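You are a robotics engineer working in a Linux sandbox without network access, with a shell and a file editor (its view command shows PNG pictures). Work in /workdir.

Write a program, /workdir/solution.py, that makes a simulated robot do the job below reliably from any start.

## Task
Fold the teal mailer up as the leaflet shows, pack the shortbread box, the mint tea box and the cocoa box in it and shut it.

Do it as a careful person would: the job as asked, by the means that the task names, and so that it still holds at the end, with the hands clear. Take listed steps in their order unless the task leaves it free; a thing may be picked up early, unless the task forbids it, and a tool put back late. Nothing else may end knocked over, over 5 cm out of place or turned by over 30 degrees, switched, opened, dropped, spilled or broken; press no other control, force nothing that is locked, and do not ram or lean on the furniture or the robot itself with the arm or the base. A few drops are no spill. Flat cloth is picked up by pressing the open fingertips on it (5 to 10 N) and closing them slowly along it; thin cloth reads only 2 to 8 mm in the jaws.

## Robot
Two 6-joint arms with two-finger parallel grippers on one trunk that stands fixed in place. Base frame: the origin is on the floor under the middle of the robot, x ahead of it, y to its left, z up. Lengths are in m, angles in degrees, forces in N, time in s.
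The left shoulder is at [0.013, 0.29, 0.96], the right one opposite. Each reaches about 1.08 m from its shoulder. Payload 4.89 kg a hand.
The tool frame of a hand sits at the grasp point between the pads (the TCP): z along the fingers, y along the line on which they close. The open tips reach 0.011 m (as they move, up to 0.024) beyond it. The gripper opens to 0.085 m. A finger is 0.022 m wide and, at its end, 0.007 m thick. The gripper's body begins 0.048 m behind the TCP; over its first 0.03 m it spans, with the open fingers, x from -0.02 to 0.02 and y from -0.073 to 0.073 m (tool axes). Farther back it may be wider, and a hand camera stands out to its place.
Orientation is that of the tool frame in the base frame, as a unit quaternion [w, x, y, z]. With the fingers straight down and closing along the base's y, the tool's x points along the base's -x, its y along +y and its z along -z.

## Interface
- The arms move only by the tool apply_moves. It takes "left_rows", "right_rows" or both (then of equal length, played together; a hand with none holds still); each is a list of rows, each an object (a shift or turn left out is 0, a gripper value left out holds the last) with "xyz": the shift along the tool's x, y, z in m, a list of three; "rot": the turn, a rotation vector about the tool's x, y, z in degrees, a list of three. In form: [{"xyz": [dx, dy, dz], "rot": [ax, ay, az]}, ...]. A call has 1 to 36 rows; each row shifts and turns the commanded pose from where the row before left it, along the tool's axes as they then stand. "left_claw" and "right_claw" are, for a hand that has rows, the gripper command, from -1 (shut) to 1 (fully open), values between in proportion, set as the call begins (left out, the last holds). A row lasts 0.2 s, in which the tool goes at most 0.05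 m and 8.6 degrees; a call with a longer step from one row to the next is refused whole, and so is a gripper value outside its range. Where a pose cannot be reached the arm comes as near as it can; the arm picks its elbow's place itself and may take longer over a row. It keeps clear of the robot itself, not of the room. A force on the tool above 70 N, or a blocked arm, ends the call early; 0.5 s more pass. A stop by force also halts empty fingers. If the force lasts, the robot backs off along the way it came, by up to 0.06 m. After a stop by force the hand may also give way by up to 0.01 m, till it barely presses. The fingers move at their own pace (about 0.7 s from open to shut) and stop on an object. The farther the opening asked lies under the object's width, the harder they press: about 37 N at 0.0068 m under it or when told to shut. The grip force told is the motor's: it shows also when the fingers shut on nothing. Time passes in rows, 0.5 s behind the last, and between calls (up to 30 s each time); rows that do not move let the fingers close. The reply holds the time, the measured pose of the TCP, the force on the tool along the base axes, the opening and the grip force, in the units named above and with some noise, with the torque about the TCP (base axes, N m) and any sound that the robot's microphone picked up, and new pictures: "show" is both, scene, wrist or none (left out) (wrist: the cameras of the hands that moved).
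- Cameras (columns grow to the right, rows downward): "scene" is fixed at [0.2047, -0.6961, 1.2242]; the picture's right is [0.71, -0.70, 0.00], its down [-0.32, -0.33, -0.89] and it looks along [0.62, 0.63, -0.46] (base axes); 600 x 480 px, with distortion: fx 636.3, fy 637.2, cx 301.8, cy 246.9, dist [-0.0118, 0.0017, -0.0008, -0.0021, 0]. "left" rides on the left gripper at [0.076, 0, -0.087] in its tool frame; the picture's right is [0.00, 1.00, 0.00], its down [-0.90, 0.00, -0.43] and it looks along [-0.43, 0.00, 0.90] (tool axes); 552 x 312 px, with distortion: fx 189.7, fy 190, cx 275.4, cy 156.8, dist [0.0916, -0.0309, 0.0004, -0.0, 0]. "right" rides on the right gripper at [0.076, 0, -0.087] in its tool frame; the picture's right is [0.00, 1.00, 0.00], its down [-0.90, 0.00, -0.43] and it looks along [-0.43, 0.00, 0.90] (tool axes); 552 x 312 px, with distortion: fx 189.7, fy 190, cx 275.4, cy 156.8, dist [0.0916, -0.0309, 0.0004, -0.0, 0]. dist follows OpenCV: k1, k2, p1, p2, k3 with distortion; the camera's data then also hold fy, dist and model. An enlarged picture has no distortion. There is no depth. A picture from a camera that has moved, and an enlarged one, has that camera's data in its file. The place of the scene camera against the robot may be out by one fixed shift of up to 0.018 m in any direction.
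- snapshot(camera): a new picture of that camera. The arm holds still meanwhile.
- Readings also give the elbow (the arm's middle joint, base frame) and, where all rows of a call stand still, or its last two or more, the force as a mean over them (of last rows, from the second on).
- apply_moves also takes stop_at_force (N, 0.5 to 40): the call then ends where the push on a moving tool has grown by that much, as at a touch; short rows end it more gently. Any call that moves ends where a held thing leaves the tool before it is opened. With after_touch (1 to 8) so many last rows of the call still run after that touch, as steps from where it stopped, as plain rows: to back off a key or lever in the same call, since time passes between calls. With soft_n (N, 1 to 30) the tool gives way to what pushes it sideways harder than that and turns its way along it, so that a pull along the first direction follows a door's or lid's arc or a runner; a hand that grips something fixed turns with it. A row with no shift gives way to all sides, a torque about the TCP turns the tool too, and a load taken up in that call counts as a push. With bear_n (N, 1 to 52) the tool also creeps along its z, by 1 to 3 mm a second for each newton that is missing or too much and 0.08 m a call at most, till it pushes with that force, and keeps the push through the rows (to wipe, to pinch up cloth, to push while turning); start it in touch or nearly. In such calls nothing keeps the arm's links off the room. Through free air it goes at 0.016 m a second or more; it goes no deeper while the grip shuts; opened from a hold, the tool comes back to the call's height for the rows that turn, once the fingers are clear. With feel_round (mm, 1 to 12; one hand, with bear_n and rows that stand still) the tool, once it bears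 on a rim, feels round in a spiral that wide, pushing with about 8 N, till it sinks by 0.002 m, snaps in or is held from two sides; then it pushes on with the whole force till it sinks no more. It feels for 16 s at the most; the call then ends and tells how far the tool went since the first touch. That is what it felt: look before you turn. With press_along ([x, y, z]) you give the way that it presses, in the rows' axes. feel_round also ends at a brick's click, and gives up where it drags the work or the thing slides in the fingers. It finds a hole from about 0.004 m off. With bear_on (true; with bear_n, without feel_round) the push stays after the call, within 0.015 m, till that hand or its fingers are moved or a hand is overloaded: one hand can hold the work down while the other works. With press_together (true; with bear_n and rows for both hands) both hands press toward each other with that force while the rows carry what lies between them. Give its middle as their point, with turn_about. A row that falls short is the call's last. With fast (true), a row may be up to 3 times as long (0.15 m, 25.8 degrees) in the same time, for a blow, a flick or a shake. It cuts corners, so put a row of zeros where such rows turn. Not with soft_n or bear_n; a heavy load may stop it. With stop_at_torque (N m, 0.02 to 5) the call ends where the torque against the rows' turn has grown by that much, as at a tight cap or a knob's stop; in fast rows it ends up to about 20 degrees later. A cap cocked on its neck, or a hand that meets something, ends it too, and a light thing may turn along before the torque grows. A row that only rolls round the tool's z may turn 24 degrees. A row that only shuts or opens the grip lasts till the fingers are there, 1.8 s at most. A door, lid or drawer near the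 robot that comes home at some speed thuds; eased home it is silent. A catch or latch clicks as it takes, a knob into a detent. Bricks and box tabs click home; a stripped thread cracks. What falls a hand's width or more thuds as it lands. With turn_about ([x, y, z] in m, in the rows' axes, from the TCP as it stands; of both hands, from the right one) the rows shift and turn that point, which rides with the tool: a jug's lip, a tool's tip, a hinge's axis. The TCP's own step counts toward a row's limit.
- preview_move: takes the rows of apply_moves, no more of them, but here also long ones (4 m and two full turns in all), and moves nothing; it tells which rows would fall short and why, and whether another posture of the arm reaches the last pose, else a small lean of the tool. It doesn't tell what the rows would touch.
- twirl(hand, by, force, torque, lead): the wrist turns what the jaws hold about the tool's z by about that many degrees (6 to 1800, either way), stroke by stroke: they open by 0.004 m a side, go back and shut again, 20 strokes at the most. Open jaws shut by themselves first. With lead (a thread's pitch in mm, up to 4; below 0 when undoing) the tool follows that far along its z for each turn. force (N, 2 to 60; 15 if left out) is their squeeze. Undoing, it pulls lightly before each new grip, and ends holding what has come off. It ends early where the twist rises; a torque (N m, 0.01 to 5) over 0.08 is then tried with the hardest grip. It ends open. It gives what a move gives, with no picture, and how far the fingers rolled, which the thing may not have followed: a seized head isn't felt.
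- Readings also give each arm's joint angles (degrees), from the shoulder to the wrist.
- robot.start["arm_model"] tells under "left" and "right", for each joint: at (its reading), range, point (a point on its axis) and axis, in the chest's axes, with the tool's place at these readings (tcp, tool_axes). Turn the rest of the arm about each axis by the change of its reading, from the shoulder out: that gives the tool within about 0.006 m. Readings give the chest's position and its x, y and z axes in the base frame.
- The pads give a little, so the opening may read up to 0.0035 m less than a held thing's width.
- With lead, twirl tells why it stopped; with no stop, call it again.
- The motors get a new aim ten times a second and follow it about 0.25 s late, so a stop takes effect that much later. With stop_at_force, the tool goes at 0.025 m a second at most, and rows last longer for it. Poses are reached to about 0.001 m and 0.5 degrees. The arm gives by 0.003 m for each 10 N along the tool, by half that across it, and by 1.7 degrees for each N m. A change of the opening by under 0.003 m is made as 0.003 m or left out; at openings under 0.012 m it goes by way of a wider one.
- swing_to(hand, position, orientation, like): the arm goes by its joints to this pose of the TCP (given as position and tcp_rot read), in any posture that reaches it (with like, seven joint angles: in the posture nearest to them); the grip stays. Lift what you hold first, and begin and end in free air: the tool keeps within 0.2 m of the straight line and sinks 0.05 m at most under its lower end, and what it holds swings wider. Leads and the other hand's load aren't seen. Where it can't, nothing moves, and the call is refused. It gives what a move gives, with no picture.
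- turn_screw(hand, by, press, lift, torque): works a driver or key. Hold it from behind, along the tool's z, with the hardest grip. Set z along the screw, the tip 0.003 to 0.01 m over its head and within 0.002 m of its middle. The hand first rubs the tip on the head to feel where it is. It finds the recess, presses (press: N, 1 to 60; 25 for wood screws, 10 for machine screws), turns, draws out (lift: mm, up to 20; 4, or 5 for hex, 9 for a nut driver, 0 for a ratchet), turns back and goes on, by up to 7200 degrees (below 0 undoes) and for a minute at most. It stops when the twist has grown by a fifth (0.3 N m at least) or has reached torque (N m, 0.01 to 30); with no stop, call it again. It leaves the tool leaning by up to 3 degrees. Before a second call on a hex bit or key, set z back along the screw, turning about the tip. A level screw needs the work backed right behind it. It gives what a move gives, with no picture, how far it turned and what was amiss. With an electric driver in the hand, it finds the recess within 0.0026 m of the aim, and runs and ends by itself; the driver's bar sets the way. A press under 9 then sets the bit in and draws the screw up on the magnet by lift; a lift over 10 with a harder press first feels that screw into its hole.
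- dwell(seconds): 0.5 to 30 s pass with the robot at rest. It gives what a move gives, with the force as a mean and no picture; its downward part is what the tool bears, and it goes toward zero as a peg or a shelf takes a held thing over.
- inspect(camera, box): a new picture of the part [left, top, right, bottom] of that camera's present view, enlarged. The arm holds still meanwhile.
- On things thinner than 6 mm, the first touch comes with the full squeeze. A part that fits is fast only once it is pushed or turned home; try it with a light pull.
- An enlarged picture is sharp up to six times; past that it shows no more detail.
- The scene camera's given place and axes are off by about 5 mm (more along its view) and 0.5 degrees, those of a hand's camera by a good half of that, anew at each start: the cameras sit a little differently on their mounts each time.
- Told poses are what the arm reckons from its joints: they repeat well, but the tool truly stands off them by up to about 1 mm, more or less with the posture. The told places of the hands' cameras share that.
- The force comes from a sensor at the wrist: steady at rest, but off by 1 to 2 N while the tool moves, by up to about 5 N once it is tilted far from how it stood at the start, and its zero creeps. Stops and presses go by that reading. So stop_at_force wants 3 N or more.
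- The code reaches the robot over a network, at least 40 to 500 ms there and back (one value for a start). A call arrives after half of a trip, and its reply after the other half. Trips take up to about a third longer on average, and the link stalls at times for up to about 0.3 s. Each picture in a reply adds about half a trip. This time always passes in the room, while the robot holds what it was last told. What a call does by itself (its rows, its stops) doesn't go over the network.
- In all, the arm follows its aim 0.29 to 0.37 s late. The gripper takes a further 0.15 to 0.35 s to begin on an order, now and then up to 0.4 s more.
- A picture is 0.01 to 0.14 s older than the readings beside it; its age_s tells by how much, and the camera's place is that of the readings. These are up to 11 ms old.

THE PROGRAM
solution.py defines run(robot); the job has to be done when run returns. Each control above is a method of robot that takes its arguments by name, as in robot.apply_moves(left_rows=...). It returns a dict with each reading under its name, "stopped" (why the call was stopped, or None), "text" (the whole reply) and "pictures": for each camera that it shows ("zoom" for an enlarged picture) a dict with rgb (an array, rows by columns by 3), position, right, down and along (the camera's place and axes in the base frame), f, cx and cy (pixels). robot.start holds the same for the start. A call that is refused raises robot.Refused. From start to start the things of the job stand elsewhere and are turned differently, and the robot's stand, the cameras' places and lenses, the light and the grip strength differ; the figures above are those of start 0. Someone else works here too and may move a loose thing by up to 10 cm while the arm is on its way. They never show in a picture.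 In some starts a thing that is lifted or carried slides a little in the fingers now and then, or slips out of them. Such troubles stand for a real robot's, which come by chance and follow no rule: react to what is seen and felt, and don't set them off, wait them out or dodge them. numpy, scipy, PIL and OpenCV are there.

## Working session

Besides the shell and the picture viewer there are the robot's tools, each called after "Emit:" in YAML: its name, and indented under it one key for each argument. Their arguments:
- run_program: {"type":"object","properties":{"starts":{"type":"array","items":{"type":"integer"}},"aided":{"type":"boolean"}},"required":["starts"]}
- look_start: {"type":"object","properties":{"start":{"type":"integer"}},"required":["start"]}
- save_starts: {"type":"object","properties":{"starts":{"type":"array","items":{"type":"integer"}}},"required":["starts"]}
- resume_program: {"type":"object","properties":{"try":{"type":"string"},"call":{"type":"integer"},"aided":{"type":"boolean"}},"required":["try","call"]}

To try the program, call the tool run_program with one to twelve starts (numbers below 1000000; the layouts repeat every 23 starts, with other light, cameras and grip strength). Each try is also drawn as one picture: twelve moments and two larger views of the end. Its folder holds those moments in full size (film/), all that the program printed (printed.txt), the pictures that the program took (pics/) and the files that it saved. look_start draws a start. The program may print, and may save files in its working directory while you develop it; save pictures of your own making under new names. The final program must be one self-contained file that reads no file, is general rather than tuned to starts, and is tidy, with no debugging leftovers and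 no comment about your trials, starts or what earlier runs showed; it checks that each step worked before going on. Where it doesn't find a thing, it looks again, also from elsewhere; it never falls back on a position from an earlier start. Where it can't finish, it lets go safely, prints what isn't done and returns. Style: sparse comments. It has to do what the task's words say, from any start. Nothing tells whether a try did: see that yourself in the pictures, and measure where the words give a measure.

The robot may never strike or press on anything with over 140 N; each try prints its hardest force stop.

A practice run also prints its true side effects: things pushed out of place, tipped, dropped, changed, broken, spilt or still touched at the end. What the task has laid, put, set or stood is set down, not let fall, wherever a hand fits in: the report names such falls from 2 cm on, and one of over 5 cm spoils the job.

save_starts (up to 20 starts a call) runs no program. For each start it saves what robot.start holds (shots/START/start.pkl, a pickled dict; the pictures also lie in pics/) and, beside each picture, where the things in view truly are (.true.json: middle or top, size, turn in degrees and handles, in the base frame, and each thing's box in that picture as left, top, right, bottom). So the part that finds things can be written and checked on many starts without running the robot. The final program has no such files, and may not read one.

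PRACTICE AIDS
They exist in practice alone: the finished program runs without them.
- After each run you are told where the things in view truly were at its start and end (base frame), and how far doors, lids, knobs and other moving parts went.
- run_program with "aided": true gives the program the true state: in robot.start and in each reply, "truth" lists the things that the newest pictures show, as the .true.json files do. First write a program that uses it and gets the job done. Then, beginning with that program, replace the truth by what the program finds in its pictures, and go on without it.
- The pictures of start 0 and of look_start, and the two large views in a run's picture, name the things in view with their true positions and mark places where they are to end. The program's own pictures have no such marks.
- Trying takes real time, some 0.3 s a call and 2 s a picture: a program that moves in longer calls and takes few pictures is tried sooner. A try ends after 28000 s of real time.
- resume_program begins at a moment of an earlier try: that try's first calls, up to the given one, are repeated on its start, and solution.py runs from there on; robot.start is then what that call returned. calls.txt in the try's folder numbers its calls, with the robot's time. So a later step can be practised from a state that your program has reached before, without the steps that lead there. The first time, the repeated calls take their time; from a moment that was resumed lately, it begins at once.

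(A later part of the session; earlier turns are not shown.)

```bash
cd /workdir && cat dev/core.py dev/shape.py
```

```text
"""Folds the teal mailer at the table's edge, packs the three boxes and shuts it.

Lengths are in mm, angles in degrees. The mailer's frame has X to the right, Y toward the lid and Z up.
A side is +1 (right) or -1 (left); moves are written for the right side and mirrored.
"""
import re
from itertools import product

import cv2
import numpy as np
from scipy.optimize import least_squares
from scipy.spatial.distance import cdist
from scipy.spatial.transform import Rotation

RIGHT, LEFT = 1, -1
NAME = {RIGHT: 'right', LEFT: 'left'}
X, Y, Z = np.eye(3)
SHUT, OPEN = 0.0, 85.0


class Failed(Exception):
    pass


# ---------------------------------------------------------------- geometry

def sin(a):
    return np.sin(np.radians(a))


def cos(a):
    return np.cos(np.radians(a))


def wrap(a, period=360):
    return (a + period / 2) % period - period / 2


def turn(axis, angle):
    return Rotation.from_rotvec(np.asarray(axis, float) * np.radians(angle)).as_matrix()


def pose(p, R=np.eye(3)):
    T = np.eye(4)
    T[:3, :3], T[:3, 3] = R, p
    return T


def flat_pose(x, y, yaw, z=0.0):
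    return pose((x, y, z), turn(Z, yaw))


def yaw_of(T):
    return np.degrees(np.arctan2(T[1, 0], T[0, 0]))


def apply(T, points):
    return np.asarray(points, float) @ T[:3, :3].T + T[:3, 3]


def shifted(T, dx=0.0, dy=0.0, dz=0.0):
    return pose(T[:3, 3] + (dx, dy, dz), T[:3, :3])


def withdrawn(T, by):
    return T @ pose((0, 0, -by))


def blend(A, B, t):
    spin = Rotation.from_matrix(A[:3, :3].T @ B[:3, :3]).as_rotvec()
    return pose(A[:3, 3] + (B[:3, 3] - A[:3, 3]) * t, A[:3, :3] @ Rotation.from_rotvec(spin * t).as_matrix())


def apart(A, B):
    return np.linalg.norm(A[:3, 3] - B[:3, 3]), np.degrees(Rotation.from_matrix(A[:3, :3].T @ B[:3, :3]).magnitude())


def tip_reach(width):
    return np.interp(width, [0, 22, 45, 66, 85], [24, 23.5, 21.5, 17, 11])


def hand(point, tilt=0.0, heading=90.0, camera=-90.0, width=SHUT, corner=(0, 0)):
    """Tool pose with the fingertips (or a corner of them, in tool x and y) at point.

    The fingers point down with the camera toward the azimuth `camera`, then tilt to point toward `heading`.
    """
    R = turn((sin(heading), -cos(heading), 0), tilt) @ turn(Z, camera) @ np.diag([1.0, -1, -1])
    return pose(np.asarray(point, float) - R @ (*corner, tip_reach(width)), R)


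def mirrored(T, side):
    return np.diag([side, 1.0, 1, 1]) @ T @ np.diag([1.0, side, 1, 1])


# ---------------------------------------------------------------- arms

JOINT_LOW = np.array([-170, -95, 12, -64, 8, -172])
JOINT_HIGH = np.array([170, 110, 160, 270, 170, 172])


def solve_arm(side, T):
    """Joint angles and the points from shoulder to wrist, or None where the pose is out of reach."""
    flip = np.diag([1.0, side, 1])
    R, shoulder = flip @ T[:3, :3] @ flip, np.array([60.0, -420, 960])
    wrist = flip @ T[:3, 3] - 242 * R[:, 2] - shoulder
    q1 = np.degrees(np.arctan2(wrist[1], wrist[0]) - np.arcsin(min(1, 134 / np.hypot(*wrist[:2]))))
    A = turn(Z, q1)
    along, wrist = A.T @ R[:, 2], A.T @ wrist
    q5 = np.degrees(np.arccos(np.clip(along[1], -1, 1)))
    pitch = np.degrees(np.arctan2(-along[0], -along[2]))
    fore = wrist - 100 * np.array([cos(pitch), 0, -sin(pitch)])
    bend = (fore[0] ** 2 + fore[2] ** 2 - 425 ** 2 - 392 ** 2) / (2 * 425 * 392)
    if abs(bend) > 1:
        return None
    q3 = np.degrees(np.arccos(bend))
    q2 = np.degrees(np.arctan2(fore[0], fore[2]) - np.arctan2(392 * sin(q3), 425 + 392 * cos(q3)))
    across = (A @ turn(Y, pitch) @ turn(-X, q5)).T @ R[:, 0]
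    q = np.array([q1, q2, q3, (q2 + q3 - pitch + 76) % 360 - 76, q5, np.degrees(np.arctan2(across[2], -across[0]))])
    if (q < JOINT_LOW).any() or (q > JOINT_HIGH).any():
        return None
    points = np.array([(425 * sin(q2), 7, 425 * cos(q2)), (fore[0], 7, fore[2]), fore, wrist])
    return q, (points @ A.T + shoulder) @ flip


def arm_gap(right, left):
    """Least distance between the middle lines of the two arms, from the elbows to the fingertips."""
    chains = [np.vstack([solve_arm(side, T)[1], T[:3, 3]]) for side, T in ((RIGHT, right), (LEFT, left))]
    return cdist(*(np.linspace(chain[:-1], chain[1:], 10).reshape(-1, 3) for chain in chains)).min()


def between(A, B, step=45.0):
    count = max(1, int(np.ceil(max(np.divide(apart(A, B), (step, 8.2))))))
    return [blend(A, B, (k + 1) / count) for k in range(count)]


class Arms:
    def __init__(self, robot):
        self.robot = robot
        self.reply = robot.start
        self.aim = {side: self.measured(side) for side in NAME}
        self.y_range = (-np.inf, np.inf)
        self.stop, self.unplayed = '', {}

    def read(self, side, what):
        return np.asarray(self.reply[f'{NAME[side]}_{what}'], float)

    def measured(self, side):
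        return pose(self.read(side, 'position') * 1000, Rotation.from_quat(np.roll(self.read(side, 'tcp_rot'), -1)).as_matrix())

    def width(self, side):
        return float(self.read(side, 'grip_width')) * 1000

    def force(self, side):
        return self.read(side, 'ft_force')

    def holds(self, side):
        return self.read(side, 'grasp_force') > 3

    def reaches(self, side, poses):
        low, high = self.y_range
        return all(arm is not None and low < arm[1][:, 1].min() and arm[1][:, 1].max() < high for arm in (solve_arm(side, T) for T in poses))

    def plan(self, paths, step, rest):
        track = {side: [self.aim[side]] for side in paths}
        for i in range(max(map(len, paths.values()))):
            legs = {side: (track[side][-1], path[min(i, len(path) - 1)]) for side, path in paths.items()}
            count = max(1, *(int(np.ceil(max(np.divide(apart(*leg), (step, 8.2))) - 1e-6)) for leg in legs.values()))
            for side, leg in legs.items():
                track[side] += [blend(*leg, (k + 1) / count) for k in range(count)]
        return {side: poses + poses[-1:] * rest for side, poses in track.items()}

    def move(self, paths, widths=None, step=45.0, rest=0, **options):
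        """Plays the paths (lists of poses by side) together; returns True where a call was stopped."""
        track = self.plan(paths, step, rest)
        for side, poses in track.items():
            if not self.reaches(side, poses[1:]):
                raise Failed(f'the {NAME[side]} hand cannot reach {poses[-1][:3, 3].round()}')
        total = len(next(iter(track.values()))) - 1
        for first in range(0, total, 36):
            last, call = min(first + 36, total), dict(options)
            for side, poses in track.items():
                steps = [np.linalg.inv(poses[i]) @ poses[i + 1] for i in range(first, last)]
                call[NAME[side] + '_rows'] = [{'xyz': (D[:3, 3] / 1000).tolist(),
                                               'rot': Rotation.from_matrix(D[:3, :3]).as_rotvec(degrees=True).tolist()} for D in steps]
                if widths and side in widths and first == 0:
                    call[NAME[side] + '_claw'] = float(np.clip(widths[side] / 42.5 - 1, -1, 1))
            self.reply = self.robot.apply_moves(**call)
            self.stop = self.reply['stopped'] or next((line for line in self.reply['text'].splitlines() if 'out of reach' in line), '')
            for side in track:
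                adrift = apart(track[side][last], self.measured(side))[0] > 2 and np.linalg.norm(self.force(side)) < 6
                self.aim[side] = self.measured(side) if self.stop or adrift or 'bear_n' in options else track[side][last]
            if self.stop:
                row = re.search(r'row (\d+)', self.stop)
                self.unplayed = {side: poses[min(first + int(row[1]), last) if row else last:] for side, poses in track.items()}
                return True
        return False

    def go(self, paths, widths=None, **options):
        """A move that has to be completed. Card that slips off a finger stops a call as a lost load would, so it goes on then."""
        for _ in range(10):
            if not self.move(paths, widths, **options):
                return
            if 'held thing' not in self.stop:
                break
            paths, widths = self.unplayed, None
        raise Failed(self.stop)

    def grip(self, side, width):
        self.move({side: [self.aim[side]]}, {side: width}, rest=2)

    def bear(self, side, force):
        """Presses straight down and keeps pressing while the other hand works."""
        down = self.aim[side][:3, :3].T @ -Z
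        self.move({side: [self.aim[side]]}, rest=4, bear_n=force, bear_on=True, press_along=down.tolist())

    def dwell(self, seconds):
        self.reply = self.robot.dwell(seconds=seconds)



# ---------------------------------------------------------------- shapes

TABLE_Z, CARD = 740.0, 3.0
WALL_Y, SIDE_X, TOP_X, EAR_X, WING_X = 58.9, 93.2, 152.2, 89.8, 82.0
LID_Z, LID_LENGTH, RIM_Z = 60.5, 114.3, 62.0
INSIDE, OUTSIDE = np.array([84.8, 57.4]), np.array([94.7, 60.4])
FRONT, BACK = -1, 1
BOXES = {'shortbread': (80, 45, 30), 'mint tea': (75, 45, 36), 'cocoa': (60, 42, 34)}


def rectangle(left, right, near, far):
    return [(left, near), (right, near), (right, far), (left, far)]


def outline(corners, spacing=5.0):
    corners = np.c_[corners, np.zeros(len(corners))]
    return np.vstack([a + np.outer((np.arange(count) + 0.5) / count, b - a) for a, b in zip(corners, np.roll(corners, -1, 0))
                      for count in [int(np.linalg.norm(b - a) / spacing) + 1]])


def blank_panels():
    """Parent, a point on the crease, crease axis and corners of each panel of the flat blank."""
    flap = [(77.5, 232.2), (77.5, 263), (75.8, 271.4), (71, 278.5), (63.9, 283.3), (55.5, 285)]
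    ear = [(90, 61.5), (142, 61.5), (145, 65), (145, 100), (120, 113.5), (90, 116)]
    wing = [(82, 226.5), (132, 208), (132, 169), (123, 153), (115, 141), (108, 134), (97, 125.5), (90, 123), (82, 121.5)]
    panels = {'floor': (None, (0, 0), X, rectangle(-SIDE_X, SIDE_X, -WALL_Y, WALL_Y)),
              'front': ('floor', (0, -WALL_Y), -X, rectangle(-90, 90, -117.3, -WALL_Y)),
              'back': ('floor', (0, WALL_Y), X, rectangle(-90, 90, WALL_Y, 117.9)),
              'lid': ('back', (0, 117.9), X, rectangle(-82.5, 82.5, 117.9, 232.2)),
              'flap': ('lid', (0, 232.2), X, flap + [(-x, y) for x, y in flap[::-1]])}
    for side in NAME:
        for name, parent, crease, corners in (
                (('ear', side, FRONT), 'front', EAR_X, np.multiply(ear, (1, -1))), (('ear', side, BACK), 'back', EAR_X, ear),
                (('wing', side), 'lid', WING_X, wing),
                (('outer', side), 'floor', SIDE_X, rectangle(SIDE_X, TOP_X, -60.3, 60.3)),
                (('top', side), ('outer', side), TOP_X, rectangle(TOP_X, 159.1, -56, 56)),
                (('inner', side), ('top', side), 159.1, [(159.1, -56), (217, -53), (217, 53), (159.1, 56)])):
            panels[name] = (parent, (side * crease, 0), -side * Y, np.multiply(corners, (side, 1)))
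    return panels


PANELS = blank_panels()
OUTLINES = {name: outline(panel[3]) for name, panel in PANELS.items()}
BLANK = np.vstack(list(OUTLINES.values()))


class Shape:
    """Flat faces on the table, of which the first so many show clearly. The values are x, y, yaw and any crease angles."""
    half_thickness, clear, level = 0.0, None, 0.0

    @property
    def frame(self):
        return flat_pose(*self.values[:3], TABLE_Z + self.level)

    def faces(self, eye):
        """Outline of each face in the base frame, on the side that is turned to the eye."""
        return [apply(T, points) + T[:3, 2] * self.half_thickness * np.sign(T[:3, 2] @ (eye - T[:3, 3])) for T, points in self.placed()]


class Mailer(Shape):
    colour, half_thickness = 'teal', CARD / 2

    def __init__(self, x, y, yaw):
        self.values, self.creases = np.array([x, y, yaw], float), []

    def angle(self, name):
        return self.values[3 + self.creases.index(name)] if name in self.creases else 0.0

    def expect(self, name, angle):
        if name not in self.creases:
            self.creases.append(name)
            self.values = np.append(self.values, 0.0)
        self.values[3 + self.creases.index(name)] = angle

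    def lean(self):
        return 90 - self.angle('back') - self.angle('lid')

    def local(self, points):
        return apply(np.linalg.inv(self.frame), points)

    def surrounds(self, x, y):
        return ('outer', RIGHT) in self.creases and (np.abs(self.local((x, y, 0))[:2]) < INSIDE).all()

    def clearance(self, points, inside):
        """How far points that reach into the folded tray, or down beside it, stay from its walls, wings and open lid."""
        if ('outer', RIGHT) not in self.creases:
            return np.inf
        x, y, z = self.local(points).T
        plan, behind = np.abs([x, y]).T, y - WALL_Y - np.maximum(z - LID_Z, 0) * np.tan(np.radians(self.lean()))
        walls = np.maximum((INSIDE - plan).min(1) if inside else (plan - OUTSIDE).max(1), z - RIM_Z)
        lid = np.max([abs(x) - 86, z - 220, behind - 5, np.minimum(-behind - 2, np.maximum(74 - abs(x), 27 - y))], 0)
        return min(walls.min(), lid.min())

    def placed(self):
        poses = {None: shifted(self.frame, dz=CARD / 2)}
        for name, (parent, crease, axis, _) in PANELS.items():
            poses[name] = poses[parent]
            if name in self.creases:
                R, point = turn(axis, self.angle(name)), np.array([*crease, 0])
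                poses[name] = poses[parent] @ pose(point - R @ point, R)
        return [(poses[name], OUTLINES[name]) for name in PANELS]


class Box(Shape):
    clear = 1

    def __init__(self, name, size, x, y, yaw=0.0, level=0.0):
        self.colour, self.size, self.values, self.level = name, np.array(size, float), np.array([x, y, yaw], float), level
        self.sides = []
        for axis in range(3):
            R = np.roll(np.eye(3), axis, 0)
            a, b, c = R.T @ self.size / 2
            self.sides += [(pose(R[:, 2] * c * end + Z * size[2] / 2, R), outline(rectangle(-a, a, -b, b), 3)) for end in (1, -1)]

    def placed(self):
        frame = self.frame
        return [(frame @ T, points) for T, points in self.sides]

    def footprint(self):
        return apply(*self.placed()[0])[:, :2]
```

```bash
cd /workdir && cat dev/see.py dev/eyes.py
```

```text
# ---------------------------------------------------------------- seeing

CELL = 4.0
GRID = np.stack(np.meshgrid(np.arange(280, 1320, CELL), np.arange(-780, 620, CELL), indexing='ij'), -1)
OPEN_FINGER = np.array([(0, 165), (270, 165), (215, 80), (135, 48), (92, 14), (56, 14), (56, 60), (70, 112), (60, 122), (0, 122)])
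MOUNT_SPREAD = np.array([3, 3, 3, 0.35, 0.35, 0.35])


def cell_of(points):
    return (np.asarray(points)[..., :2] - GRID[0, 0]) / CELL


def lookup(image, uv):
    uv = np.nan_to_num(uv, nan=-9).astype(np.float32)
    return cv2.remap(image.astype(np.float32), uv.reshape(len(uv), -1, 2), None, cv2.INTER_LINEAR).reshape(uv.shape[:-1])


def filled(size, polygons):
    image = np.zeros(size, np.uint8)
    for polygon in polygons:
        polygon = polygon[np.isfinite(polygon).all(1)]
        if len(polygon) > 2:
            cv2.fillPoly(image, [np.round(np.clip(polygon, -5000, 5000) * 16).astype(np.int32)], 1, shift=4)
    return image


class View:
    """A hand camera's picture. The mount is that camera's offset from its told pose, shared by all its pictures."""

    def __init__(self, picture, mount, width=OPEN):
        self.lens, self.mount = picture, mount
        self.told = pose(np.asarray(picture['position']) * 1000, np.column_stack([picture[axis] for axis in ('right', 'down', 'along')]))
        self.rgb = np.asarray(picture['rgb'], np.float32)
        hue, saturation, value = cv2.split(cv2.cvtColor(self.rgb / 255, cv2.COLOR_RGB2HSV))

        def hues(middle, spread, least=0.28, darkest=0.2):
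            return (np.abs(wrap(hue - middle)) < spread) & (saturation > least) & (value > darkest)

        fingers = OPEN_FINGER, OPEN_FINGER - (0.62 * (OPEN - width), 0)
        self.seen = filled(hue.shape, [finger * (side, 1) + (picture['cx'], picture['cy']) for side in NAME for finger in fingers]) == 0
        self.seen[:2] = self.seen[-2:] = self.seen[:, :2] = self.seen[:, -2:] = False
        self.mask = {'teal': hues(175, 32, darkest=0.11), 'wood': hues(36, 17), 'shortbread': hues(0, 13, 0.4),
                     'mint tea': hues(103, 38, 0.3), 'cocoa': hues(295, 42, 0.22, 0.15)}
        self.background = self.mask['wood'] | hues(175, 32, darkest=0) | (value < 0.1)
        self.greenness = self.rgb @ np.float32([-0.57, 1, -0.43]) / 50

    def camera(self):
        return self.told @ pose(self.mount[:3], turn(self.mount[3:], 1))

    def project(self, points):
        local = apply(np.linalg.inv(self.camera()), points)
        x, y = np.moveaxis(local[..., :2] / np.where(local[..., 2:] > 10, local[..., 2:], np.nan), -1, 0)
        k1, k2, p1, p2, k3 = self.lens.get('dist', np.zeros(5))
        r2 = np.minimum(x * x + y * y, 3.2)
        scale = 1 + k1 * r2 + k2 * r2 ** 2 + k3 * r2 ** 3
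        return np.stack([self.lens['cx'] + self.lens['f'] * (x * scale + 2 * p1 * x * y + p2 * (r2 + 2 * x * x)),
                         self.lens['cy'] + self.lens.get('fy', self.lens['f']) * (y * scale + 2 * p2 * x * y + p1 * (r2 + 2 * y * y))], -1)

    def overhead(self, image, height=0.0):
        """The image laid out on the grid, as if everything in it were at that height."""
        return lookup(image * self.seen, self.project(np.dstack([GRID, np.full(GRID.shape[:2], TABLE_Z + height)])))

    def detail(self):
        level = np.log(self.rgb[..., 1] + 20)
        return cv2.GaussianBlur(level, (0, 0), 1) - cv2.GaussianBlur(level, (0, 0), 6)

    def solid(self, colour):
        return self.mask[colour] if colour not in BOXES else ~self.background

    def edges(self, shape, reach):
        """Pairs outline points on the shape's silhouette with the nearby edge: indices, edge points, normals, number tried."""
        drawn = [self.project(face) for face in shape.faces(self.told[:3, 3])]
        uv = np.vstack(drawn[:shape.clear])
        tangent = np.vstack([np.roll(face, -1, 0) - np.roll(face, 1, 0) for face in drawn[:shape.clear]])
        normal = tangent[:, ::-1] * (1, -1) / (np.linalg.norm(tangent, axis=1, keepdims=True) + 1e-9)
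        body = filled(self.seen.shape, drawn)
        ahead, behind = (lookup(body, uv + normal * d) for d in (2, -2))
        normal *= np.sign(behind - ahead)[:, None]
        steps = np.arange(-reach - 2, reach + 2.1, 0.5)
        lines = uv[:, None] + normal[:, None] * steps[:, None]
        tried = np.flatnonzero((np.abs(behind - ahead) > 0.9) & (lookup(self.seen, lines).min(1) > 0.9))
        if not len(tried):
            return tried, uv[tried], normal[tried], 0
        solid = lookup(self.solid(shape.colour), lines[tried])
        level = lookup(self.greenness, lines[tried]) if shape.colour == 'teal' else solid
        drop = (level[:, 2:-6] - level[:, 6:-2]) * (solid[:, :-8] > 0.5) * (solid[:, 8:] < 0.5)
        best = np.argmax(drop / (1 + (steps[4:-4] / reach) ** 2), 1)
        near = best[:, None] + np.arange(8)
        slope = np.maximum(np.take_along_axis(level[:, :-1] - level[:, 1:], near, 1), 0) ** 2
        offset = (slope * (steps[near] + 0.25)).sum(1) / (slope.sum(1) + 1e-9)
        found = drop.max(1) > 0.2
        index = tried[found]
        return index, uv[index] + normal[index] * offset[found, None], normal[index], len(tried)


def search(shape, views, yaws, span):
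    """Moves the shape to where its shadows from the cameras cover most of its colour and least of the background."""
    evidence = [view.overhead(np.where(view.mask[shape.colour], 1.0, np.where(view.solid(shape.colour), 0.5, -0.7))) for view in views]
    border, best, start = int(span / CELL), (-np.inf,), shape.values[:3].copy()
    for yaw in yaws:
        shape.values[2], score = start[2] + yaw, 0
        for view, image in zip(views, evidence):
            eye = view.camera()[:3, 3]
            cast = [cell_of(eye + (face - eye) * (eye[2] - TABLE_Z) / np.maximum(eye[2] - face[:, 2:], 20))[:, ::-1] for face in shape.faces(eye)]
            shadow = filled(image.shape, cast) + 2 * filled(image.shape, cast[:shape.clear])
            left, top, width, height = cv2.boundingRect(shadow)
            if width:
                window = np.pad(image, border)[top:top + height + 2 * border, left:left + width + 2 * border]
                score = score + cv2.matchTemplate(window, shadow[top:top + height, left:left + width].astype(np.float32), cv2.TM_CCORR)
        if np.ndim(score) and score.max() > best[0]:
            best = (score.max(), *((np.array(np.unravel_index(score.argmax(), score.shape)) - border) * CELL), yaw)
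    shape.values[:3] = start + (best[1:] or 0)


def fit(shape, views, mounts=(), reaches=(7, 4, 2.5, 2)):
    """Fits the shape, and any camera mounts given, to the edges seen. Returns the share of its outline that matches."""
    count = len(shape.values)
    prior = np.r_[shape.values, np.zeros(6 * len(mounts))]
    spread = np.r_[20, 20, 10, np.full(count - 3, 4.0), np.tile(MOUNT_SPREAD / 3, len(mounts))]

    def errors(values):
        shape.values = values[:count].copy()
        for mount, part in zip(mounts, values[count:].reshape(-1, 6)):
            mount[:] = part
        misses = [((view.project(np.vstack(shape.faces(view.told[:3, 3]))[index]) - points) * normals).sum(1)
                  for view, (index, points, normals, _) in zip(views, pairs)]
        return np.nan_to_num(np.concatenate(misses))

    values = np.concatenate([shape.values, *mounts])
    for reach in reaches:
        pairs = [view.edges(shape, reach) for view in views]
        for _ in range(3):
            miss = errors(values)
            slopes = np.column_stack([(errors(values + step) - miss) / 0.05 for step in np.eye(len(values)) * 0.05])
            weighted = slopes.T / (1 + (miss / (reach / 3)) ** 2) ** 2
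            values = values - np.linalg.solve(weighted @ slopes + np.diag(spread ** -2), weighted @ miss + (values - prior) / spread ** 2)
        miss = errors(values)
    return (np.abs(miss) < 1.2).sum() / max(sum(pair[3] for pair in pairs), 30)


def mismatch(mailer, views):
    """Counts the teal pixels well outside the mailer's silhouette and the background pixels well inside it."""
    total, margin = 0, np.ones((5, 5), np.uint8)
    for view in views:
        body = filled(view.seen.shape, [view.project(face) for face in mailer.faces(view.told[:3, 3])])
        total += np.count_nonzero(view.seen & np.where(view.mask['teal'], cv2.dilate(body, margin) == 0, cv2.erode(body, margin) > 0))
    return total


def try_angles(mailer, views, creases):
    """Sets each crease to another angle where that explains the pictures clearly better."""
    for crease in 2 * list(creases):
        scores = {mailer.angle(crease): mismatch(mailer, views) - 50}
        for angle in np.arange(-44.0, 125, 8):
            mailer.expect(crease, angle)
            scores.setdefault(angle, mismatch(mailer, views))
        mailer.expect(crease, min(scores, key=scores.get))


def densest(views, colour, height, size):
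    """Where most of a colour is seen within a square of that size, or None."""
    window = (int(size / CELL),) * 2
    amount, seen = (cv2.blur(sum(view.overhead(image(view), height) for view in views), window) for image in (lambda v: v.mask[colour], lambda v: 1.0))
    share = amount / np.maximum(seen, 1)
    return GRID[np.unravel_index(share.argmax(), share.shape)] if share.max() > 0.12 else None


def find_blank(views):
    middle = densest(views, 'teal', CARD, 240)
    if middle is None:
        return None
    mailer = Mailer(*middle, 0)
    search(mailer, views, np.arange(-180, 180, 4), 160)
    return mailer


def find_box(name, views, near=None, level=0.0):
    """Tries the box on each of its faces, the usual one first."""
    middle = densest(views, name, 25, 48) if near is None else near
    if middle is None:
        return None
    length, width, height = BOXES[name]
    best, found = 0.45, None
    for size, handicap in (((length, width, height), 0), ((length, height, width), 0.1), ((width, height, length), 0.1)):
        box = Box(name, size, *middle, level=level)
        search(box, views, np.arange(0, 180, 10), 48)
        quality = fit(box, views, reaches=(8, 5, 3, 2)) - handicap
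        if quality > best:
            best, found = quality, box
            box.quality = quality
        if best > 0.75:
            break
    return found


def top_of(box):
    return apply(box.frame, np.mgrid[-0.4:0.41:0.025, -0.35:0.36:0.035, 1:2].reshape(3, -1).T * box.size)


def shown(box, views):
    """The share of the box's colour where its top should be, in the best of the views."""
    return max(lookup(view.mask[box.colour], view.project(top_of(box))).mean() for view in views)


def slippage(box, T, before, after):
    """How far the print on a box has slid in the tool's axes since it was gripped at T, or None where it no longer matches."""
    top, shifts = top_of(box), np.mgrid[-9:9.1:0.5, 0:1, -2:24.1:0.5].reshape(3, -1).T
    then = lookup(before.detail(), before.project(top[None]))
    now = lookup(after.detail(), before.project(top + (shifts @ T[:3, :3].T)[:, None]))
    match = 1 - cdist(now, then, 'correlation')[:, 0]
    slippage.match = match.max()
    return shifts[match.argmax()] if match.max() > 0.55 else None


def find_table_edge(views):
    """Returns the near edge as the line x = slope * y + offset."""
    points = []
    for view in views:
        wood, other = view.overhead(view.mask['wood']), view.overhead(~view.mask['wood'] & ~view.mask['teal'])
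        for column in np.flatnonzero(np.abs(GRID[0, :, 1] + 50) < 400):
            row = np.argmax(cv2.blur(wood[:, column], (1, 5), anchor=(0, 0)) > 0.9)
            if row > 8 and other[row - 6:row - 3, column].min() > 0.9 and GRID[row, 0, 0] < view.told[0, 3] + 30:
                points.append((GRID[0, column, 1], GRID[row, 0, 0] + CELL * (2.5 - wood[row - 3:row + 3, column].sum())))
    if len(points) < 40:
        return None
    y, x = np.transpose(points)
    return least_squares(lambda line: np.polyval(line, y) - x, [0, np.median(x)], loss='cauchy').x


MIDDLE_Y = -40.0
TABLE_EDGE_Y = -34.0
HAND_CAMERA = np.array([76.0, 0, -87])


def gaze(eye, target):
    """Tool pose with the hand camera at eye and the target in clear view above the fingers."""
    dx, dy, dz = np.subtract(target, eye)
    heading = np.degrees(np.arctan2(dy, dx))
    R = hand(eye, np.degrees(np.arctan2(np.hypot(dx, dy), -dz)) - 17, heading, heading + 180)[:3, :3]
    return pose(eye - R @ HAND_CAMERA, R)


STANDBY = hand((230, -90, 170))
WATCH = [gaze((210, -170, 300), (0, 30, 40)), gaze((260, -90, 400), (0, 40, 40))]
PROFILE = gaze((270, -50, 72), (0, -20, 62))


class Eyes:
    """Keeps track of the mailer, the boxes and the free table."""

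    def __init__(self, arms):
        self.arms = arms
        self.mounts = {side: np.zeros(6) for side in NAME}
        self.mailer, self.boxes = None, {}

    def glance(self, side):
        return View(self.arms.robot.snapshot(camera=NAME[side])['pictures'][NAME[side]], self.mounts[side], self.arms.width(side))

    def look(self, paths):
        self.arms.go(paths, dict.fromkeys(paths, OPEN), rest=2)
        return [self.glance(side) for side in paths]

    def overview(self, sides, attempt=0):
        out = 240 + 45 * attempt
        return [view for x, z in ((610, 320), (780, 280))
                for view in self.look({side: [hand((x, MIDDLE_Y - side * out, TABLE_Z + z), 12, 0, camera=180)] for side in sides})]

    def survey(self):
        """Finds the blank and the table's edge. The blank's known outline also calibrates the two cameras."""
        for attempt in range(3):
            views = self.overview(NAME, attempt)
            self.mailer = find_blank(views)
            if self.mailer is None:
                continue
            x, y, _ = np.clip(apply(self.mailer.frame, (0, 50, 0)), (730, -160, 0), (770, 60, 0))
            views += self.look({side: [hand((x, y - side * 170, TABLE_Z + 210), camera=-90 * side)] for side in NAME})
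            fit(self.mailer, views)
            quality, edge = fit(self.mailer, views, list(self.mounts.values())), find_table_edge(views)
            self.note('survey', quality, edge)
            if quality > 0.85 and edge is not None:
                break
        else:
            raise Failed('the flat mailer or the edge of the table was not found')
        yaw = -90 - np.degrees(np.arctan(edge[0]))
        self.station = flat_pose(np.polyval(edge, MIDDLE_Y), MIDDLE_Y, yaw, TABLE_Z) @ pose((0, -TABLE_EDGE_Y, 0))
        self.map_room(views)
        for name in BOXES:
            self.find(name, views)

    def map_room(self, views):
        """Maps the distance to the leaflet and the table's far and side edges. Walls may stand close, so the arms keep to the table."""
        wood = np.max([view.overhead(view.mask['wood']) for view in views], 0) > 0.7
        table = GRID[0, wood.sum(0) > 30, 1]
        self.arms.y_range = (table.min() - 100, table.max() + 65)
        blank = filled(wood.shape, [cell_of(face)[:, ::-1] for face in self.mailer.faces(Z)]) > 0
        near = GRID[..., 0] < self.station[0, 3]
        blocked = cv2.morphologyEx((~wood & ~blank & ~near).astype(np.uint8), cv2.MORPH_OPEN, np.ones((15, 15), np.uint8))
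        self.room_map = cv2.distanceTransform(1 - blocked, cv2.DIST_L2, 5) * CELL

    def room(self, points):
        return lookup(self.room_map, cell_of(np.atleast_2d(points))[:, ::-1])

    def find(self, name, views=()):
        for attempt in range(-1 if views else 0, 3):
            views = views if attempt < 0 else self.overview(NAME, attempt)
            near = densest(views, name, 25, 48)
            if near is not None and self.mailer.surrounds(*near):
                box = find_box(name, self.peek(attempt), level=CARD)
            else:
                box = find_box(name, views)
            if box is not None:
                self.boxes[name] = box
                self.note(name)
                return box
        raise Failed(f'the {name} box was not found')

    def peek(self, attempt=0):
        """Looks down into the tray."""
        rest = {side: [self.mailer.frame @ mirrored(STANDBY, side)] for side in NAME}
        self.arms.go(rest)
        views = self.look({RIGHT: [self.mailer.frame @ hand(((0, 30, -30)[attempt], -20, 135), width=OPEN)]})
        self.arms.go(rest)
        return views

    def locate(self, doubtful=()):
        """Measures the mailer's place and crease angles. The doubtful creases may be far from what is expected."""
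        expected = self.mailer.values.copy()
        for T in WATCH:
            views = self.look({side: [self.station @ mirrored(T, side)] for side in NAME})
            for span, turned in ((0, 0), (140, 32)):
                self.mailer.values = expected.copy()
                if span:
                    search(self.mailer, views, np.arange(-turned, turned + 1, 4), span)
                fit(self.mailer, views, reaches=(12, 7, 4))
                try_angles(self.mailer, views, doubtful)
                quality = fit(self.mailer, views)
                self.note('locate', quality)
                if quality > 0.7:
                    return views
        raise Failed('the mailer was not found where and how it should be')

    def measure_lid(self, views):
        """A gap under the lid hardly shows from above, so this adds a level view from each side."""
        views += self.look({side: [self.mailer.frame @ mirrored(PROFILE, side)] for side in NAME})
        try_angles(self.mailer, views, ['lid'])
        quality = fit(self.mailer, views)
        self.note('locate', quality)
```

```bash
cd /workdir && cat dev/port.py dev/job.py
```

```text
# ---------------------------------------------------------------- carrying

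SQUEEZE = 2.5
PIVOT = np.array([0.0, 50, 0])
WORK_AREA = np.mgrid[-325:326:25, -50:326:25, 0:1].reshape(3, -1).T
TRAY_AREA = np.mgrid[-170:171:20, -80:161:20, 0:1].reshape(3, -1).T
SLOTS = {'shortbread': (48.0, 1.0), 'mint tea': (-48.0, 1.0), 'cocoa': (0.0, -8.0)}
HIGH_GRIP, OVER_RIM = 19.0, RIM_Z + 18
NOOKS = {'front': (145, -60.3, FRONT), 'back': (145, 60.3, BACK), 'flap': (77.5, 232.2, BACK)}


def gripper_points(width):
    tip, half = tip_reach(width), width / 2
    corners = [(11, half + y, tip - z) for y in (0, 13) for z in (0, 12, 24, 36)] + [(14, half + 31, tip - 41), (15, 74, -70), (53, 20, -83)]
    return np.array([(a * x, b * y, z) for x, y, z in corners for a in (-1, 1) for b in (-1, 1)] + [(97, y, z) for y in (-14, 14) for z in (-83, -115)])


def side_of(box):
    return RIGHT if box.values[1] < MIDDLE_Y else LEFT


def packing_grip(box):
    """The short box goes in last, between the others, so it is held by its ends with the knuckles above the rim."""
    axis, height = (0, HIGH_GRIP) if box.colour == 'cocoa' else (1, 9)
    return dict(axes=[axis], tilts=[0], depth=box.size[2] - height)


class Porter:
    def __init__(self, arms, eyes):
        self.arms, self.eyes = arms, eyes
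        self.gripped, self.felt, self.unseen = None, dict.fromkeys(NAME, 0.3), set()

    def clearance(self, T, width, name):
        """How far the gripper stays from the table, the tray, the other boxes and the leaflet, which leans back."""
        points = apply(T, gripper_points(width))
        height = points[:, 2] - TABLE_Z
        inside = self.eyes.mailer.surrounds(*T[:2, 3])
        gaps = [height + 8, self.eyes.room(points) + 0.3 * height - 10, np.full(len(points), self.eyes.mailer.clearance(points, inside))]
        for other in self.eyes.boxes.values():
            if other.colour != name:
                outside = np.abs(apply(np.linalg.inv(other.frame), points) - Z * other.size / 2) - other.size / 2
                gaps.append(outside.max(1))
        return np.min(gaps)

    def grasps(self, box, axes=(1, 0), tilts=(0, 12, 24, 36, -12, -24, -36, -48), depth=24.0, spare=22.0):
        """Reachable, clear grips as (pose in the box's frame, width, opening), best first. The jaws close along one of the axes."""
        found = []
        for axis in axes:
            width, opening = box.size[axis], min(box.size[axis] + spare, OPEN)
            for camera in (90 * (1 - axis), 90 * (1 - axis) + 180):
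                for tilt in tilts:
                    G = hand((0, 0, box.size[2] - depth + 11 * abs(sin(tilt))), tilt, camera + 180, camera, width)
                    G[:2, 3] = 0
                    T, side = box.frame @ G, side_of(box)
                    path = [shifted(T, dx=12), shifted(T, dz=45), *between(self.eyes.station @ mirrored(STANDBY, side), withdrawn(T, 85))]
                    clear = min(self.clearance(withdrawn(T, by), opening, box.colour) for by in (0, 25, 85))
                    if clear > 2 and self.arms.reaches(side, path):
                        found.append((abs(tilt) + 25 * (width > 50) + 40 * (width > 76) + T[0, 0] * 10 - 4 * min(clear, 12), G, width, opening))
        return [grasp[1:] for grasp in sorted(found, key=lambda grasp: grasp[0])]

    def pick(self, name, exact=False, **choice):
        """Looks at the box from just above, then grips it gently. Returns the hand, its pose in the box's frame and the width, or None."""
        for _ in range(6):
            box = self.eyes.boxes[name]
            side, options = side_of(box), self.grasps(box, **choice)
            if not options:
                return None
            G, width, opening = options[0]
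            hover = withdrawn(box.frame @ G, 85)
            seen = find_box(name, self.eyes.look({side: self.way(side, hover)}), box.values[:2], box.level)
            if seen is None:
                self.eyes.find(name)
                continue
            seen.values[2] = box.values[2] + wrap(seen.values[2] - box.values[2], 180)
            self.eyes.boxes[name] = seen
            self.eyes.note(name)
            if max(apart(seen.frame, box.frame)) > 8 or (seen.size != box.size).any():
                continue
            T = seen.frame @ G
            self.arms.go({side: [withdrawn(T, 45)]}, {side: opening}, rest=1)
            if not self.arms.move({side: [T]}, stop_at_force=8):
                self.arms.grip(side, width - SQUEEZE)
                self.gripped, held = self.eyes.glance(side), Box(name, seen.size, *seen.values, seen.level)
                quality = fit(held, [self.gripped], reaches=(6, 4, 2))
                self.eyes.note('gripped', self.arms.width(side), self.arms.read(side, 'grasp_force'), quality, (held.values - seen.values)[:2] @ T[:2, 0])
                if self.arms.holds(side) and (quality > 0.42 or not exact):
                    return side, G, width
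            self.release(side, opening, 85)
        raise Failed(f'the {name} box could not be gripped')

    def way(self, side, T):
        """The straight way to a pose, or by way of the standby pose where the wrist cannot turn that way round."""
        return [T] if self.arms.reaches(side, between(self.arms.aim[side], T)) else [self.eyes.station @ mirrored(STANDBY, side), T]

    def carry(self, side, name, T, then):
        """Carries the held box low over the table to T and on, first clear of the tray if need be. Returns whether it is still held."""
        start, way_out, mailer = self.arms.aim[side], [], self.eyes.mailer
        x, y, _ = mailer.local(start[:3, 3])
        if ('outer', RIGHT) in mailer.creases and abs(x) < 150 and y < 60:
            up = OVER_RIM - self.eyes.boxes[name].level
            way_out = [shifted(start, *mailer.frame[:3, :3] @ step) for step in ((0, 0, up), (0, -58 - y, up), (200 * side - x, -58 - y, up))]
            start = shifted(way_out[-1], dz=-OVER_RIM)
        others = [box.values[:2] for box in self.eyes.boxes.values() if box.colour != name]
        lift = 18 if cdist(np.linspace(start, T, 30)[:, :2, 3], others).min() > 105 else 44
        stopped = self.arms.move({side: [*way_out, shifted(start, dz=lift), shifted(T, dz=lift), *then]}, step=20)
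        self.eyes.note('carried', self.arms.width(side), self.arms.read(side, 'grasp_force'), self.arms.force(side), self.arms.reply['stopped'])
        if not stopped and self.arms.holds(side):
            return True
        self.unseen.add(name)
        if self.arms.holds(side):
            self.arms.move({side: [shifted(self.arms.aim[side], dz=-OVER_RIM)]}, step=4, stop_at_force=4)
        self.release(side, self.arms.width(side) + 10)
        return False

    def set_down(self, side, T):
        """Lowers the held box until it stands. Returns how much too high that was."""
        self.arms.move({side: [shifted(T, dz=-4)]}, step=2, stop_at_force=4)
        self.eyes.note('set down', self.arms.aim[side][2, 3] - T[2, 3], self.arms.width(side), self.arms.read(side, 'grasp_force'))
        return self.arms.aim[side][2, 3] - T[2, 3]

    def release(self, side, width, by=70):
        self.arms.grip(side, min(width, OPEN))
        self.arms.go({side: [withdrawn(self.arms.aim[side], by)]})

    def free_spots(self, box, busy):
        """The box moved to each place that is out of the way and within easy reach, nearest first."""
        side, others = side_of(box), [other.values[:2] for other in self.eyes.boxes.values() if other is not box]
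        spots = apply(self.eyes.station, np.mgrid[380:541:20, 40:281:20, 0:1].reshape(3, -1).T * (side, 1, 1))[:, :2]
        spare = np.min([cdist(spots, busy).min(1) - 70, cdist(spots, others).min(1) - 125, self.eyes.room(spots) - 65], 0)
        cost = 0.3 * np.linalg.norm(spots - box.values[:2], axis=1) - 3 * np.minimum(spare, 10)
        return [Box(box.colour, box.size, *spots[i], box.values[2] + yaw) for i in np.argsort(cost) if spare[i] > -15 for yaw in (0, 45, -45)]

    def put_aside(self, name, busy):
        for _ in range(5):
            box = self.eyes.find(name) if name in self.unseen else self.eyes.boxes[name]
            self.unseen.discard(name)
            if cdist(box.footprint(), busy).min() > 20 and self.grasps(box, **packing_grip(box)):
                return
            held = self.pick(name) or self.pick(name, depth=box.size[2] - HIGH_GRIP, spare=9)
            if held is None:
                raise Failed(f'the {name} box is out of reach')
            side, G, width = held
            box, start = self.eyes.boxes[name], self.arms.aim[side]
            for spot in self.free_spots(box, busy):
                T = spot.frame @ G
                if self.arms.reaches(side, [*between(shifted(start, dz=45), shifted(T, dz=45)), T, withdrawn(T, 85)]) \
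                        and self.clearance(T, width + 22, name) > 8 and self.grasps(spot, **packing_grip(spot)):
                    break
            else:
                self.release(side, width + 22)
                raise Failed(f'there is no room to put the {name} box aside')
            if self.carry(side, name, T, [shifted(T, dz=14)]):
                self.set_down(side, T)
                spot.values[:2] = (self.arms.aim[side] @ np.linalg.inv(G))[:2, 3]
                self.eyes.boxes[name] = spot
                self.release(side, width + 22, 85)
        raise Failed(f'the {name} box could not be put aside')

    # ------------------------------------------------------------ the flat blank

    def route(self):
        """Poses of the blank: clear of the leaflet first, then round, then out to the table's edge."""
        start, goal = (T @ pose(PIVOT) for T in (self.eyes.mailer.frame, self.eyes.station))
        stops = [start, goal]
        if apart(start, goal)[1] > 8:
            stops[1:1] = [pose(shifted(goal, dx=25)[:3, 3], T[:3, :3]) for T in stops]
        poses = [start]
        for A, B in zip(stops, stops[1:]):
            count = int(max(np.divide(apart(A, B), (12, 3)))) + 1
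            poses += [blend(A, B, (k + 1) / count) for k in range(count)]
        return [T @ pose(-PIVOT) for T in poses]

    def clear_way(self):
        busy = np.vstack([apply(T, BLANK[::5] * 1.04) for T in self.route()] + [apply(self.eyes.station, WORK_AREA)])[:, :2]
        for name in sorted(BOXES, key=lambda name: self.eyes.boxes[name].values[0]):
            self.put_aside(name, busy)

    def cages(self, route):
        """Pairs of fingers in opposite nooks of the blank, each with the number of poses of the route that it can follow."""
        def finger(side, nook, half):
            x, y, end = NOOKS[nook]
            camera = 90 * round((-135 * side - yaw_of(route[0]) - np.clip(turned / 2, -50, 50)) / 90)
            size = (7, 11) if camera % 180 else (11, 7)
            return lambda gap, z: hand((half * (x + gap + size[0]), y + end * (gap + size[1]), z), camera=camera)

        turned = wrap(yaw_of(route[-1]) - yaw_of(route[0]))
        for half, far, side in product(NAME, ('back', 'flap'), NAME):
            fingers = {side: finger(side, 'front', half), -side: finger(-side, far, -half)}
            count = 0
            for T in route:
                right, left = (T @ fingers[side](12, 0) for side in (RIGHT, LEFT))
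                if not (self.arms.reaches(RIGHT, [right, shifted(right, dz=80)]) and self.arms.reaches(LEFT, [left, shifted(left, dz=80)]) and arm_gap(right, left) > 150
                        and left[1, 3] - right[1, 3] > 170 and self.eyes.room([right[:3, 3], left[:3, 3]]).min() > 25):
                    break
                count += 1
            yield count + 0.5 * (far == 'back') + 0.25 * (half * turned > 0), fingers

    def skim(self, side, path, felt):
        """Keeps a fingertip just off the table, where it would chatter, and a little higher while it has yet to come in over the edge."""
        inside = apply(np.linalg.inv(self.eyes.station), [T[:3, 3] for T in path])[:, 1] - TABLE_EDGE_Y
        if inside[0] > 5:
            self.felt[side] = max(felt, -1)
        coming = [here < 15 and inside[k:].max() > max(here, -18) + 0.5 for k, here in enumerate(inside)]
        return [shifted(T, dz=self.felt[side] + (1.1 if high else 0.6)) for T, high in zip(path, coming)]

    def slide_blank(self):
        """Two shut grippers cage the blank by its edges and slide it, square, over the table's edge."""
        for _ in range(15):
            off = np.linalg.inv(self.eyes.station) @ self.eyes.mailer.frame
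            if abs(off[0, 3]) < 12 and abs(off[1, 3]) + 3 * abs(yaw_of(off)) < 5:
                return
            self.clear_way()
            route = self.route()
            count, fingers = max(self.cages(route), key=lambda cage: cage[0])
            if count < 2:
                raise Failed('the flat mailer cannot be reached with both hands')
            route = route[:int(count)]
            self.eyes.note('cage', count, len(self.route()))
            self.arms.go({side: self.way(side, route[0] @ f(9, 80))[-2:] for side, f in fingers.items()}, dict.fromkeys(NAME, SHUT))
            self.arms.go({side: [route[0] @ f(9, 15)] for side, f in fingers.items()})
            self.arms.move({side: [route[0] @ f(9, -2.5)] for side, f in fingers.items()}, step=3, rest=1, stop_at_force=16)
            felt = {side: self.arms.measured(side)[2, 3] - tip_reach(SHUT) - TABLE_Z for side in NAME}
            self.eyes.note('felt', felt, self.arms.force(RIGHT), self.arms.force(LEFT))
            if max(felt.values()) < 1.7:
                self.arms.move({side: self.skim(side, [T @ f(1.3, 0) for T in route], felt[side]) for side, f in fingers.items()}, stop_at_force=22)
                self.eyes.note('slid', self.arms.force(RIGHT), self.arms.force(LEFT), self.arms.reply['stopped'])
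                T = self.arms.aim[RIGHT] @ np.linalg.inv(fingers[RIGHT](1.3, 0))
                self.eyes.mailer.values[:3] = *T[:2, 3], yaw_of(T)
            self.arms.go({side: [self.eyes.mailer.frame @ f(5, z) for z in (4, 80)] for side, f in fingers.items()})
            self.eyes.locate()
        raise Failed("the flat mailer could not be brought to the table's edge")

    # ------------------------------------------------------------ packing

    def slide_out(self, side, width, by):
        """Takes the box again higher up, so that the knuckles clear the rim, and moves it toward the side wall."""
        self.arms.grip(side, width + 4)
        T = self.arms.aim[side].copy()
        T[2, 3] = TABLE_Z + CARD + HIGH_GRIP + tip_reach(width)
        self.arms.go({side: [T]}, step=5)
        self.arms.grip(side, width - SQUEEZE)
        out = shifted(T, *self.eyes.mailer.frame[:2, 0] * by)
        self.arms.move({side: [shifted(T, dz=2), shifted(out, dz=2)]}, step=4, stop_at_force=6)
        self.arms.go({side: [out]}, step=2)
        self.eyes.note('slid out', self.arms.width(side), self.arms.force(side))

    def pack(self, name):
        """One try at standing the box in its slot, coming in from the front to miss the wings."""
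        self.put_aside(name, apply(self.eyes.mailer.frame, TRAY_AREA)[:, :2])
        held = self.pick(name, exact=True, **packing_grip(self.eyes.boxes[name]))
        if held is None:
            return
        side, G, width = held
        box, frame, home = self.eyes.boxes[name], self.eyes.mailer.frame, self.arms.aim[side]
        slot, y = SLOTS[name]
        neighbours = self.eyes.mailer.local([other.frame[:3, 3] for other in self.eyes.boxes.values() if other is not box])
        x, front = (23 * np.sign(slot), -32) if slot else (neighbours[:, 0].mean(), -58)
        yaw = max((90, -90), key=lambda yaw: (turn(Z, yaw) @ G[:3, 0]) @ (-Y if slot else side * X))

        def at(x, y, z):
            return frame @ flat_pose(x, y, yaw, z) @ G

        door = [at(side * 150, front, OVER_RIM), at(x, front, OVER_RIM), at(x, y - 3, OVER_RIM)]
        if not self.carry(side, name, at(side * 190, -32, 0), door):
            return
        slip = slippage(box, home, self.gripped, self.eyes.glance(side))
        self.eyes.note('slip', slip, slippage.match)
        self.unseen.add(name)
        if slip is not None:
            G = G @ pose(-slip)
            if not self.arms.move({side: [at(x, y - 3, OVER_RIM), at(x, y, 45), at(x, y, CARD + 15)]}, step=4, stop_at_force=5):
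                self.set_down(side, at(x, y, CARD))
                if slot:
                    self.slide_out(side, width, slot - x)
                self.arms.grip(side, width + (3 if slot else 10))
                self.arms.go({side: [shifted(self.arms.aim[side], dz=25), at(x, y, 55), *door[::-1], frame @ mirrored(STANDBY, side)]}, step=20)
                box.values[:], box.level = (*apply(frame, (slot, y, 0))[:2], yaw_of(frame) + 90), CARD
                return
        self.eyes.note('blocked', self.arms.aim[side][2, 3] - at(x, y, CARD)[2, 3], self.arms.reply['stopped'])
        self.arms.move({side: [*door[::-1], at(side * 200, -32, OVER_RIM)]}, step=20)
        if self.arms.holds(side) and not self.arms.move({side: [shifted(home, dz=60), shifted(home, dz=28)]}, step=20):
            self.set_down(side, home)
        self.release(side, width + 22, 85)

    def waiting(self):
        """The first box that is not seen in its slot, or None. Side by side, the boxes are told by their colours alone."""
        views, frame = self.eyes.locate(), self.eyes.mailer.frame
        boxes = {name: Box(name, self.eyes.boxes[name].size, *apply(frame, (*slot, 0))[:2], yaw_of(frame) + 90, CARD) for name, slot in SLOTS.items()}
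        present = [name for name, box in boxes.items() if shown(box, views) > 0.22]
        self.eyes.note('shown', [round(float(shown(box, views)), 2) for box in boxes.values()])
        if len(present) == len(SLOTS):
            return None
        views = present and self.eyes.peek()
        for name, box in boxes.items():
            if name not in present or fit(box, views, reaches=(8, 5, 3, 2)) < 0.4:
                return name
            self.eyes.note('fits', name, fit(box, views, reaches=(2,)), self.eyes.mailer.local(box.frame[:3, 3]), box.values[2] - yaw_of(frame) - 90)
            if abs(self.eyes.mailer.local(box.frame[:3, 3])[0] - SLOTS[name][0]) > 6 or abs(box.values[2] - yaw_of(frame) - 90) > 8:
                return name
            self.eyes.boxes[name] = box


# ---------------------------------------------------------------- the job

class Job:
    def __init__(self, robot):
        self.arms = Arms(robot)
        self.eyes = Eyes(self.arms)
        self.folder, self.porter = Folder(self.arms, self.eyes), Porter(self.arms, self.eyes)

    def angle(self, crease):
        return self.eyes.mailer.angle(crease)

    def attempt(self, action, *args):
        try:
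            action(*args)
        except Failed as problem:
            self.eyes.note('PROBLEM', problem)
            self.folder.back_off()

    def square_up(self):
        """Keeps the front of the tray overhanging the table, so that the fingers can get under it."""
        for _ in range(4):
            ends = apply(np.linalg.inv(self.eyes.station) @ self.eyes.mailer.frame, [(-175, 0, 0), (175, 0, 0)])
            if ends[:, 1].max() < 7:
                return
            self.attempt(self.folder.pull_forward, self.eyes.station @ pose((ends[:, 0].mean(), min(ends[:, 1].mean() - 4, 0), 0)))
            self.eyes.locate()
        raise Failed("the mailer could not be kept at the table's edge")

    def make(self, what, action, goals, also=None, at_edge=False):
        """Repeats the action until the creases are seen at their goals, given as (angle, tolerance)."""
        for _ in range(3):
            if at_edge:
                self.square_up()
            self.attempt(action)
            for crease, angle in {**(also or {}), **{crease: goal[0] for crease, goal in goals.items()}}.items():
                self.eyes.mailer.expect(crease, angle)
            self.eyes.locate(goals)
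            if all(abs(self.angle(crease) - angle) <= tolerance for crease, (angle, tolerance) in goals.items()):
                return
            self.eyes.note('MISSED', what)
        raise Failed(f'{what} did not stay folded')

    def walls(self):
        fold = self.folder

        def front():
            fold.front_wall()
            fold.let_go(LEFT)

        fold.both([STANDBY], [STANDBY])
        self.make('the back wall', fold.back_wall, {'back': (89, 12)}, {'lid': -10, **{('ear', side, BACK): -37 for side in NAME}})
        self.make('the front wall', front, {'front': (91, 12)}, {('ear', side, FRONT): -40 for side in NAME})

    def ears(self, side):
        fold = self.folder

        def action():
            fold.hold_floor(-side)
            for end in (FRONT, BACK):
                if self.angle(('ear', side, end)) < 78:
                    fold.ear(side, end)
            fold.go(side, [STANDBY])
            fold.let_go(-side)

        self.make(f'the {NAME[side]} ears', action, {('ear', side, end): (94, 16) for end in (FRONT, BACK)},
                  {'front': self.angle('front') - 5, 'back': self.angle('back') - 9})

    def straighten(self):
        fold = self.folder

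        def action():
            fold.hold_floor(RIGHT, 40)
            for end in (BACK, FRONT):
                fold.straighten(LEFT, end)
            fold.go(LEFT, [STANDBY])
            fold.let_go(RIGHT)

        self.make('the upright walls', action, {'back': (86, 6)}, {'front': 90, 'lid': -4})

    def side_wall(self, side):
        fold = self.folder

        def roll():
            if self.angle(('outer', side)) < 25:
                fold.crease_wall(side)
            else:
                fold.hold_floor(-side, 40)
            fold.roll_side(side)
            fold.let_go(side, 30)
            fold.seat(side)
            fold.let_go(side)
            fold.let_go(-side, 30)

        self.make(f'the top of the {NAME[side]} wall', lambda: fold.crease_top(side), {('top', side): (65, 20)}, at_edge=True)
        self.make(f'the {NAME[side]} wall', roll, {('outer', side): (90, 8), ('top', side): (95, 25)},
                  {('inner', side): 85, 'front': 89, 'back': 88, **{('ear', side, end): 90 for end in (FRONT, BACK)}}, at_edge=True)

    def lid_flaps(self):
        fold = self.folder

        def held(side, step):
            fold.hold_tray(-side)
            step(side, self.eyes.mailer.lean())
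            fold.let_go(-side)

        fold.push_back(RIGHT)
        self.eyes.locate()
        self.make('the tuck flap', lambda: held(RIGHT, fold.tuck_flap), {'flap': (47, 18)}, {'lid': -20})
        for side in NAME:
            self.make(f'the {NAME[side]} wing', lambda: held(side, fold.wing), {('wing', side): (96, 12)})

    def pack(self):
        name = next(iter(SLOTS))
        for _ in range(10):
            self.porter.pack(name)
            name = self.porter.waiting()
            if name is None:
                return
        raise Failed(f'the {name} box could not be packed')

    def shut(self):
        fold = self.folder

        def action():
            if opening > 22:
                fold.hold_rim(LEFT)
                fold.shut(RIGHT, opening)
                fold.let_go(LEFT)
            fold.press_lid(RIGHT)
            fold.let_go(RIGHT)

        for _ in range(4):
            opening = 90 + self.eyes.mailer.lean()
            self.attempt(action)
            self.eyes.mailer.expect('lid', 178 - self.angle('back'))
            self.eyes.mailer.expect('flap', 91)
            self.eyes.measure_lid(self.eyes.locate(['lid', 'flap']))
            fold.both([STANDBY], [STANDBY])
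            if 90 + self.eyes.mailer.lean() < 4 and abs(self.angle('flap') - 91) < 16:
                return
        raise Failed('the lid did not stay shut')

    def steps(self):
        return [('find the mailer and the boxes', self.eyes.survey),
                ("bring the flat mailer to the table's edge", self.porter.slide_blank),
                ('raise the back and front walls', self.walls),
                ('fold the ears in', lambda: [self.ears(side) for side in (RIGHT, LEFT)] + [self.straighten()]),
                ('roll the side walls over', lambda: [self.side_wall(side) for side in (LEFT, RIGHT)]),
                ('fold the flaps of the lid', self.lid_flaps),
                ('pack the three boxes', self.pack),
                ('shut the lid', self.shut)]


def run(robot):
    job = Job(robot)
    steps = job.steps()
    try:
        while steps:
            steps[0][1]()
            del steps[0]
        print('The mailer is folded, packed and shut.')
    except (Failed, robot.Refused) as problem:
        print(f'Stopped: {problem}. Not done:', '; '.join(what for what, _ in steps))
        job.folder.back_off()
```

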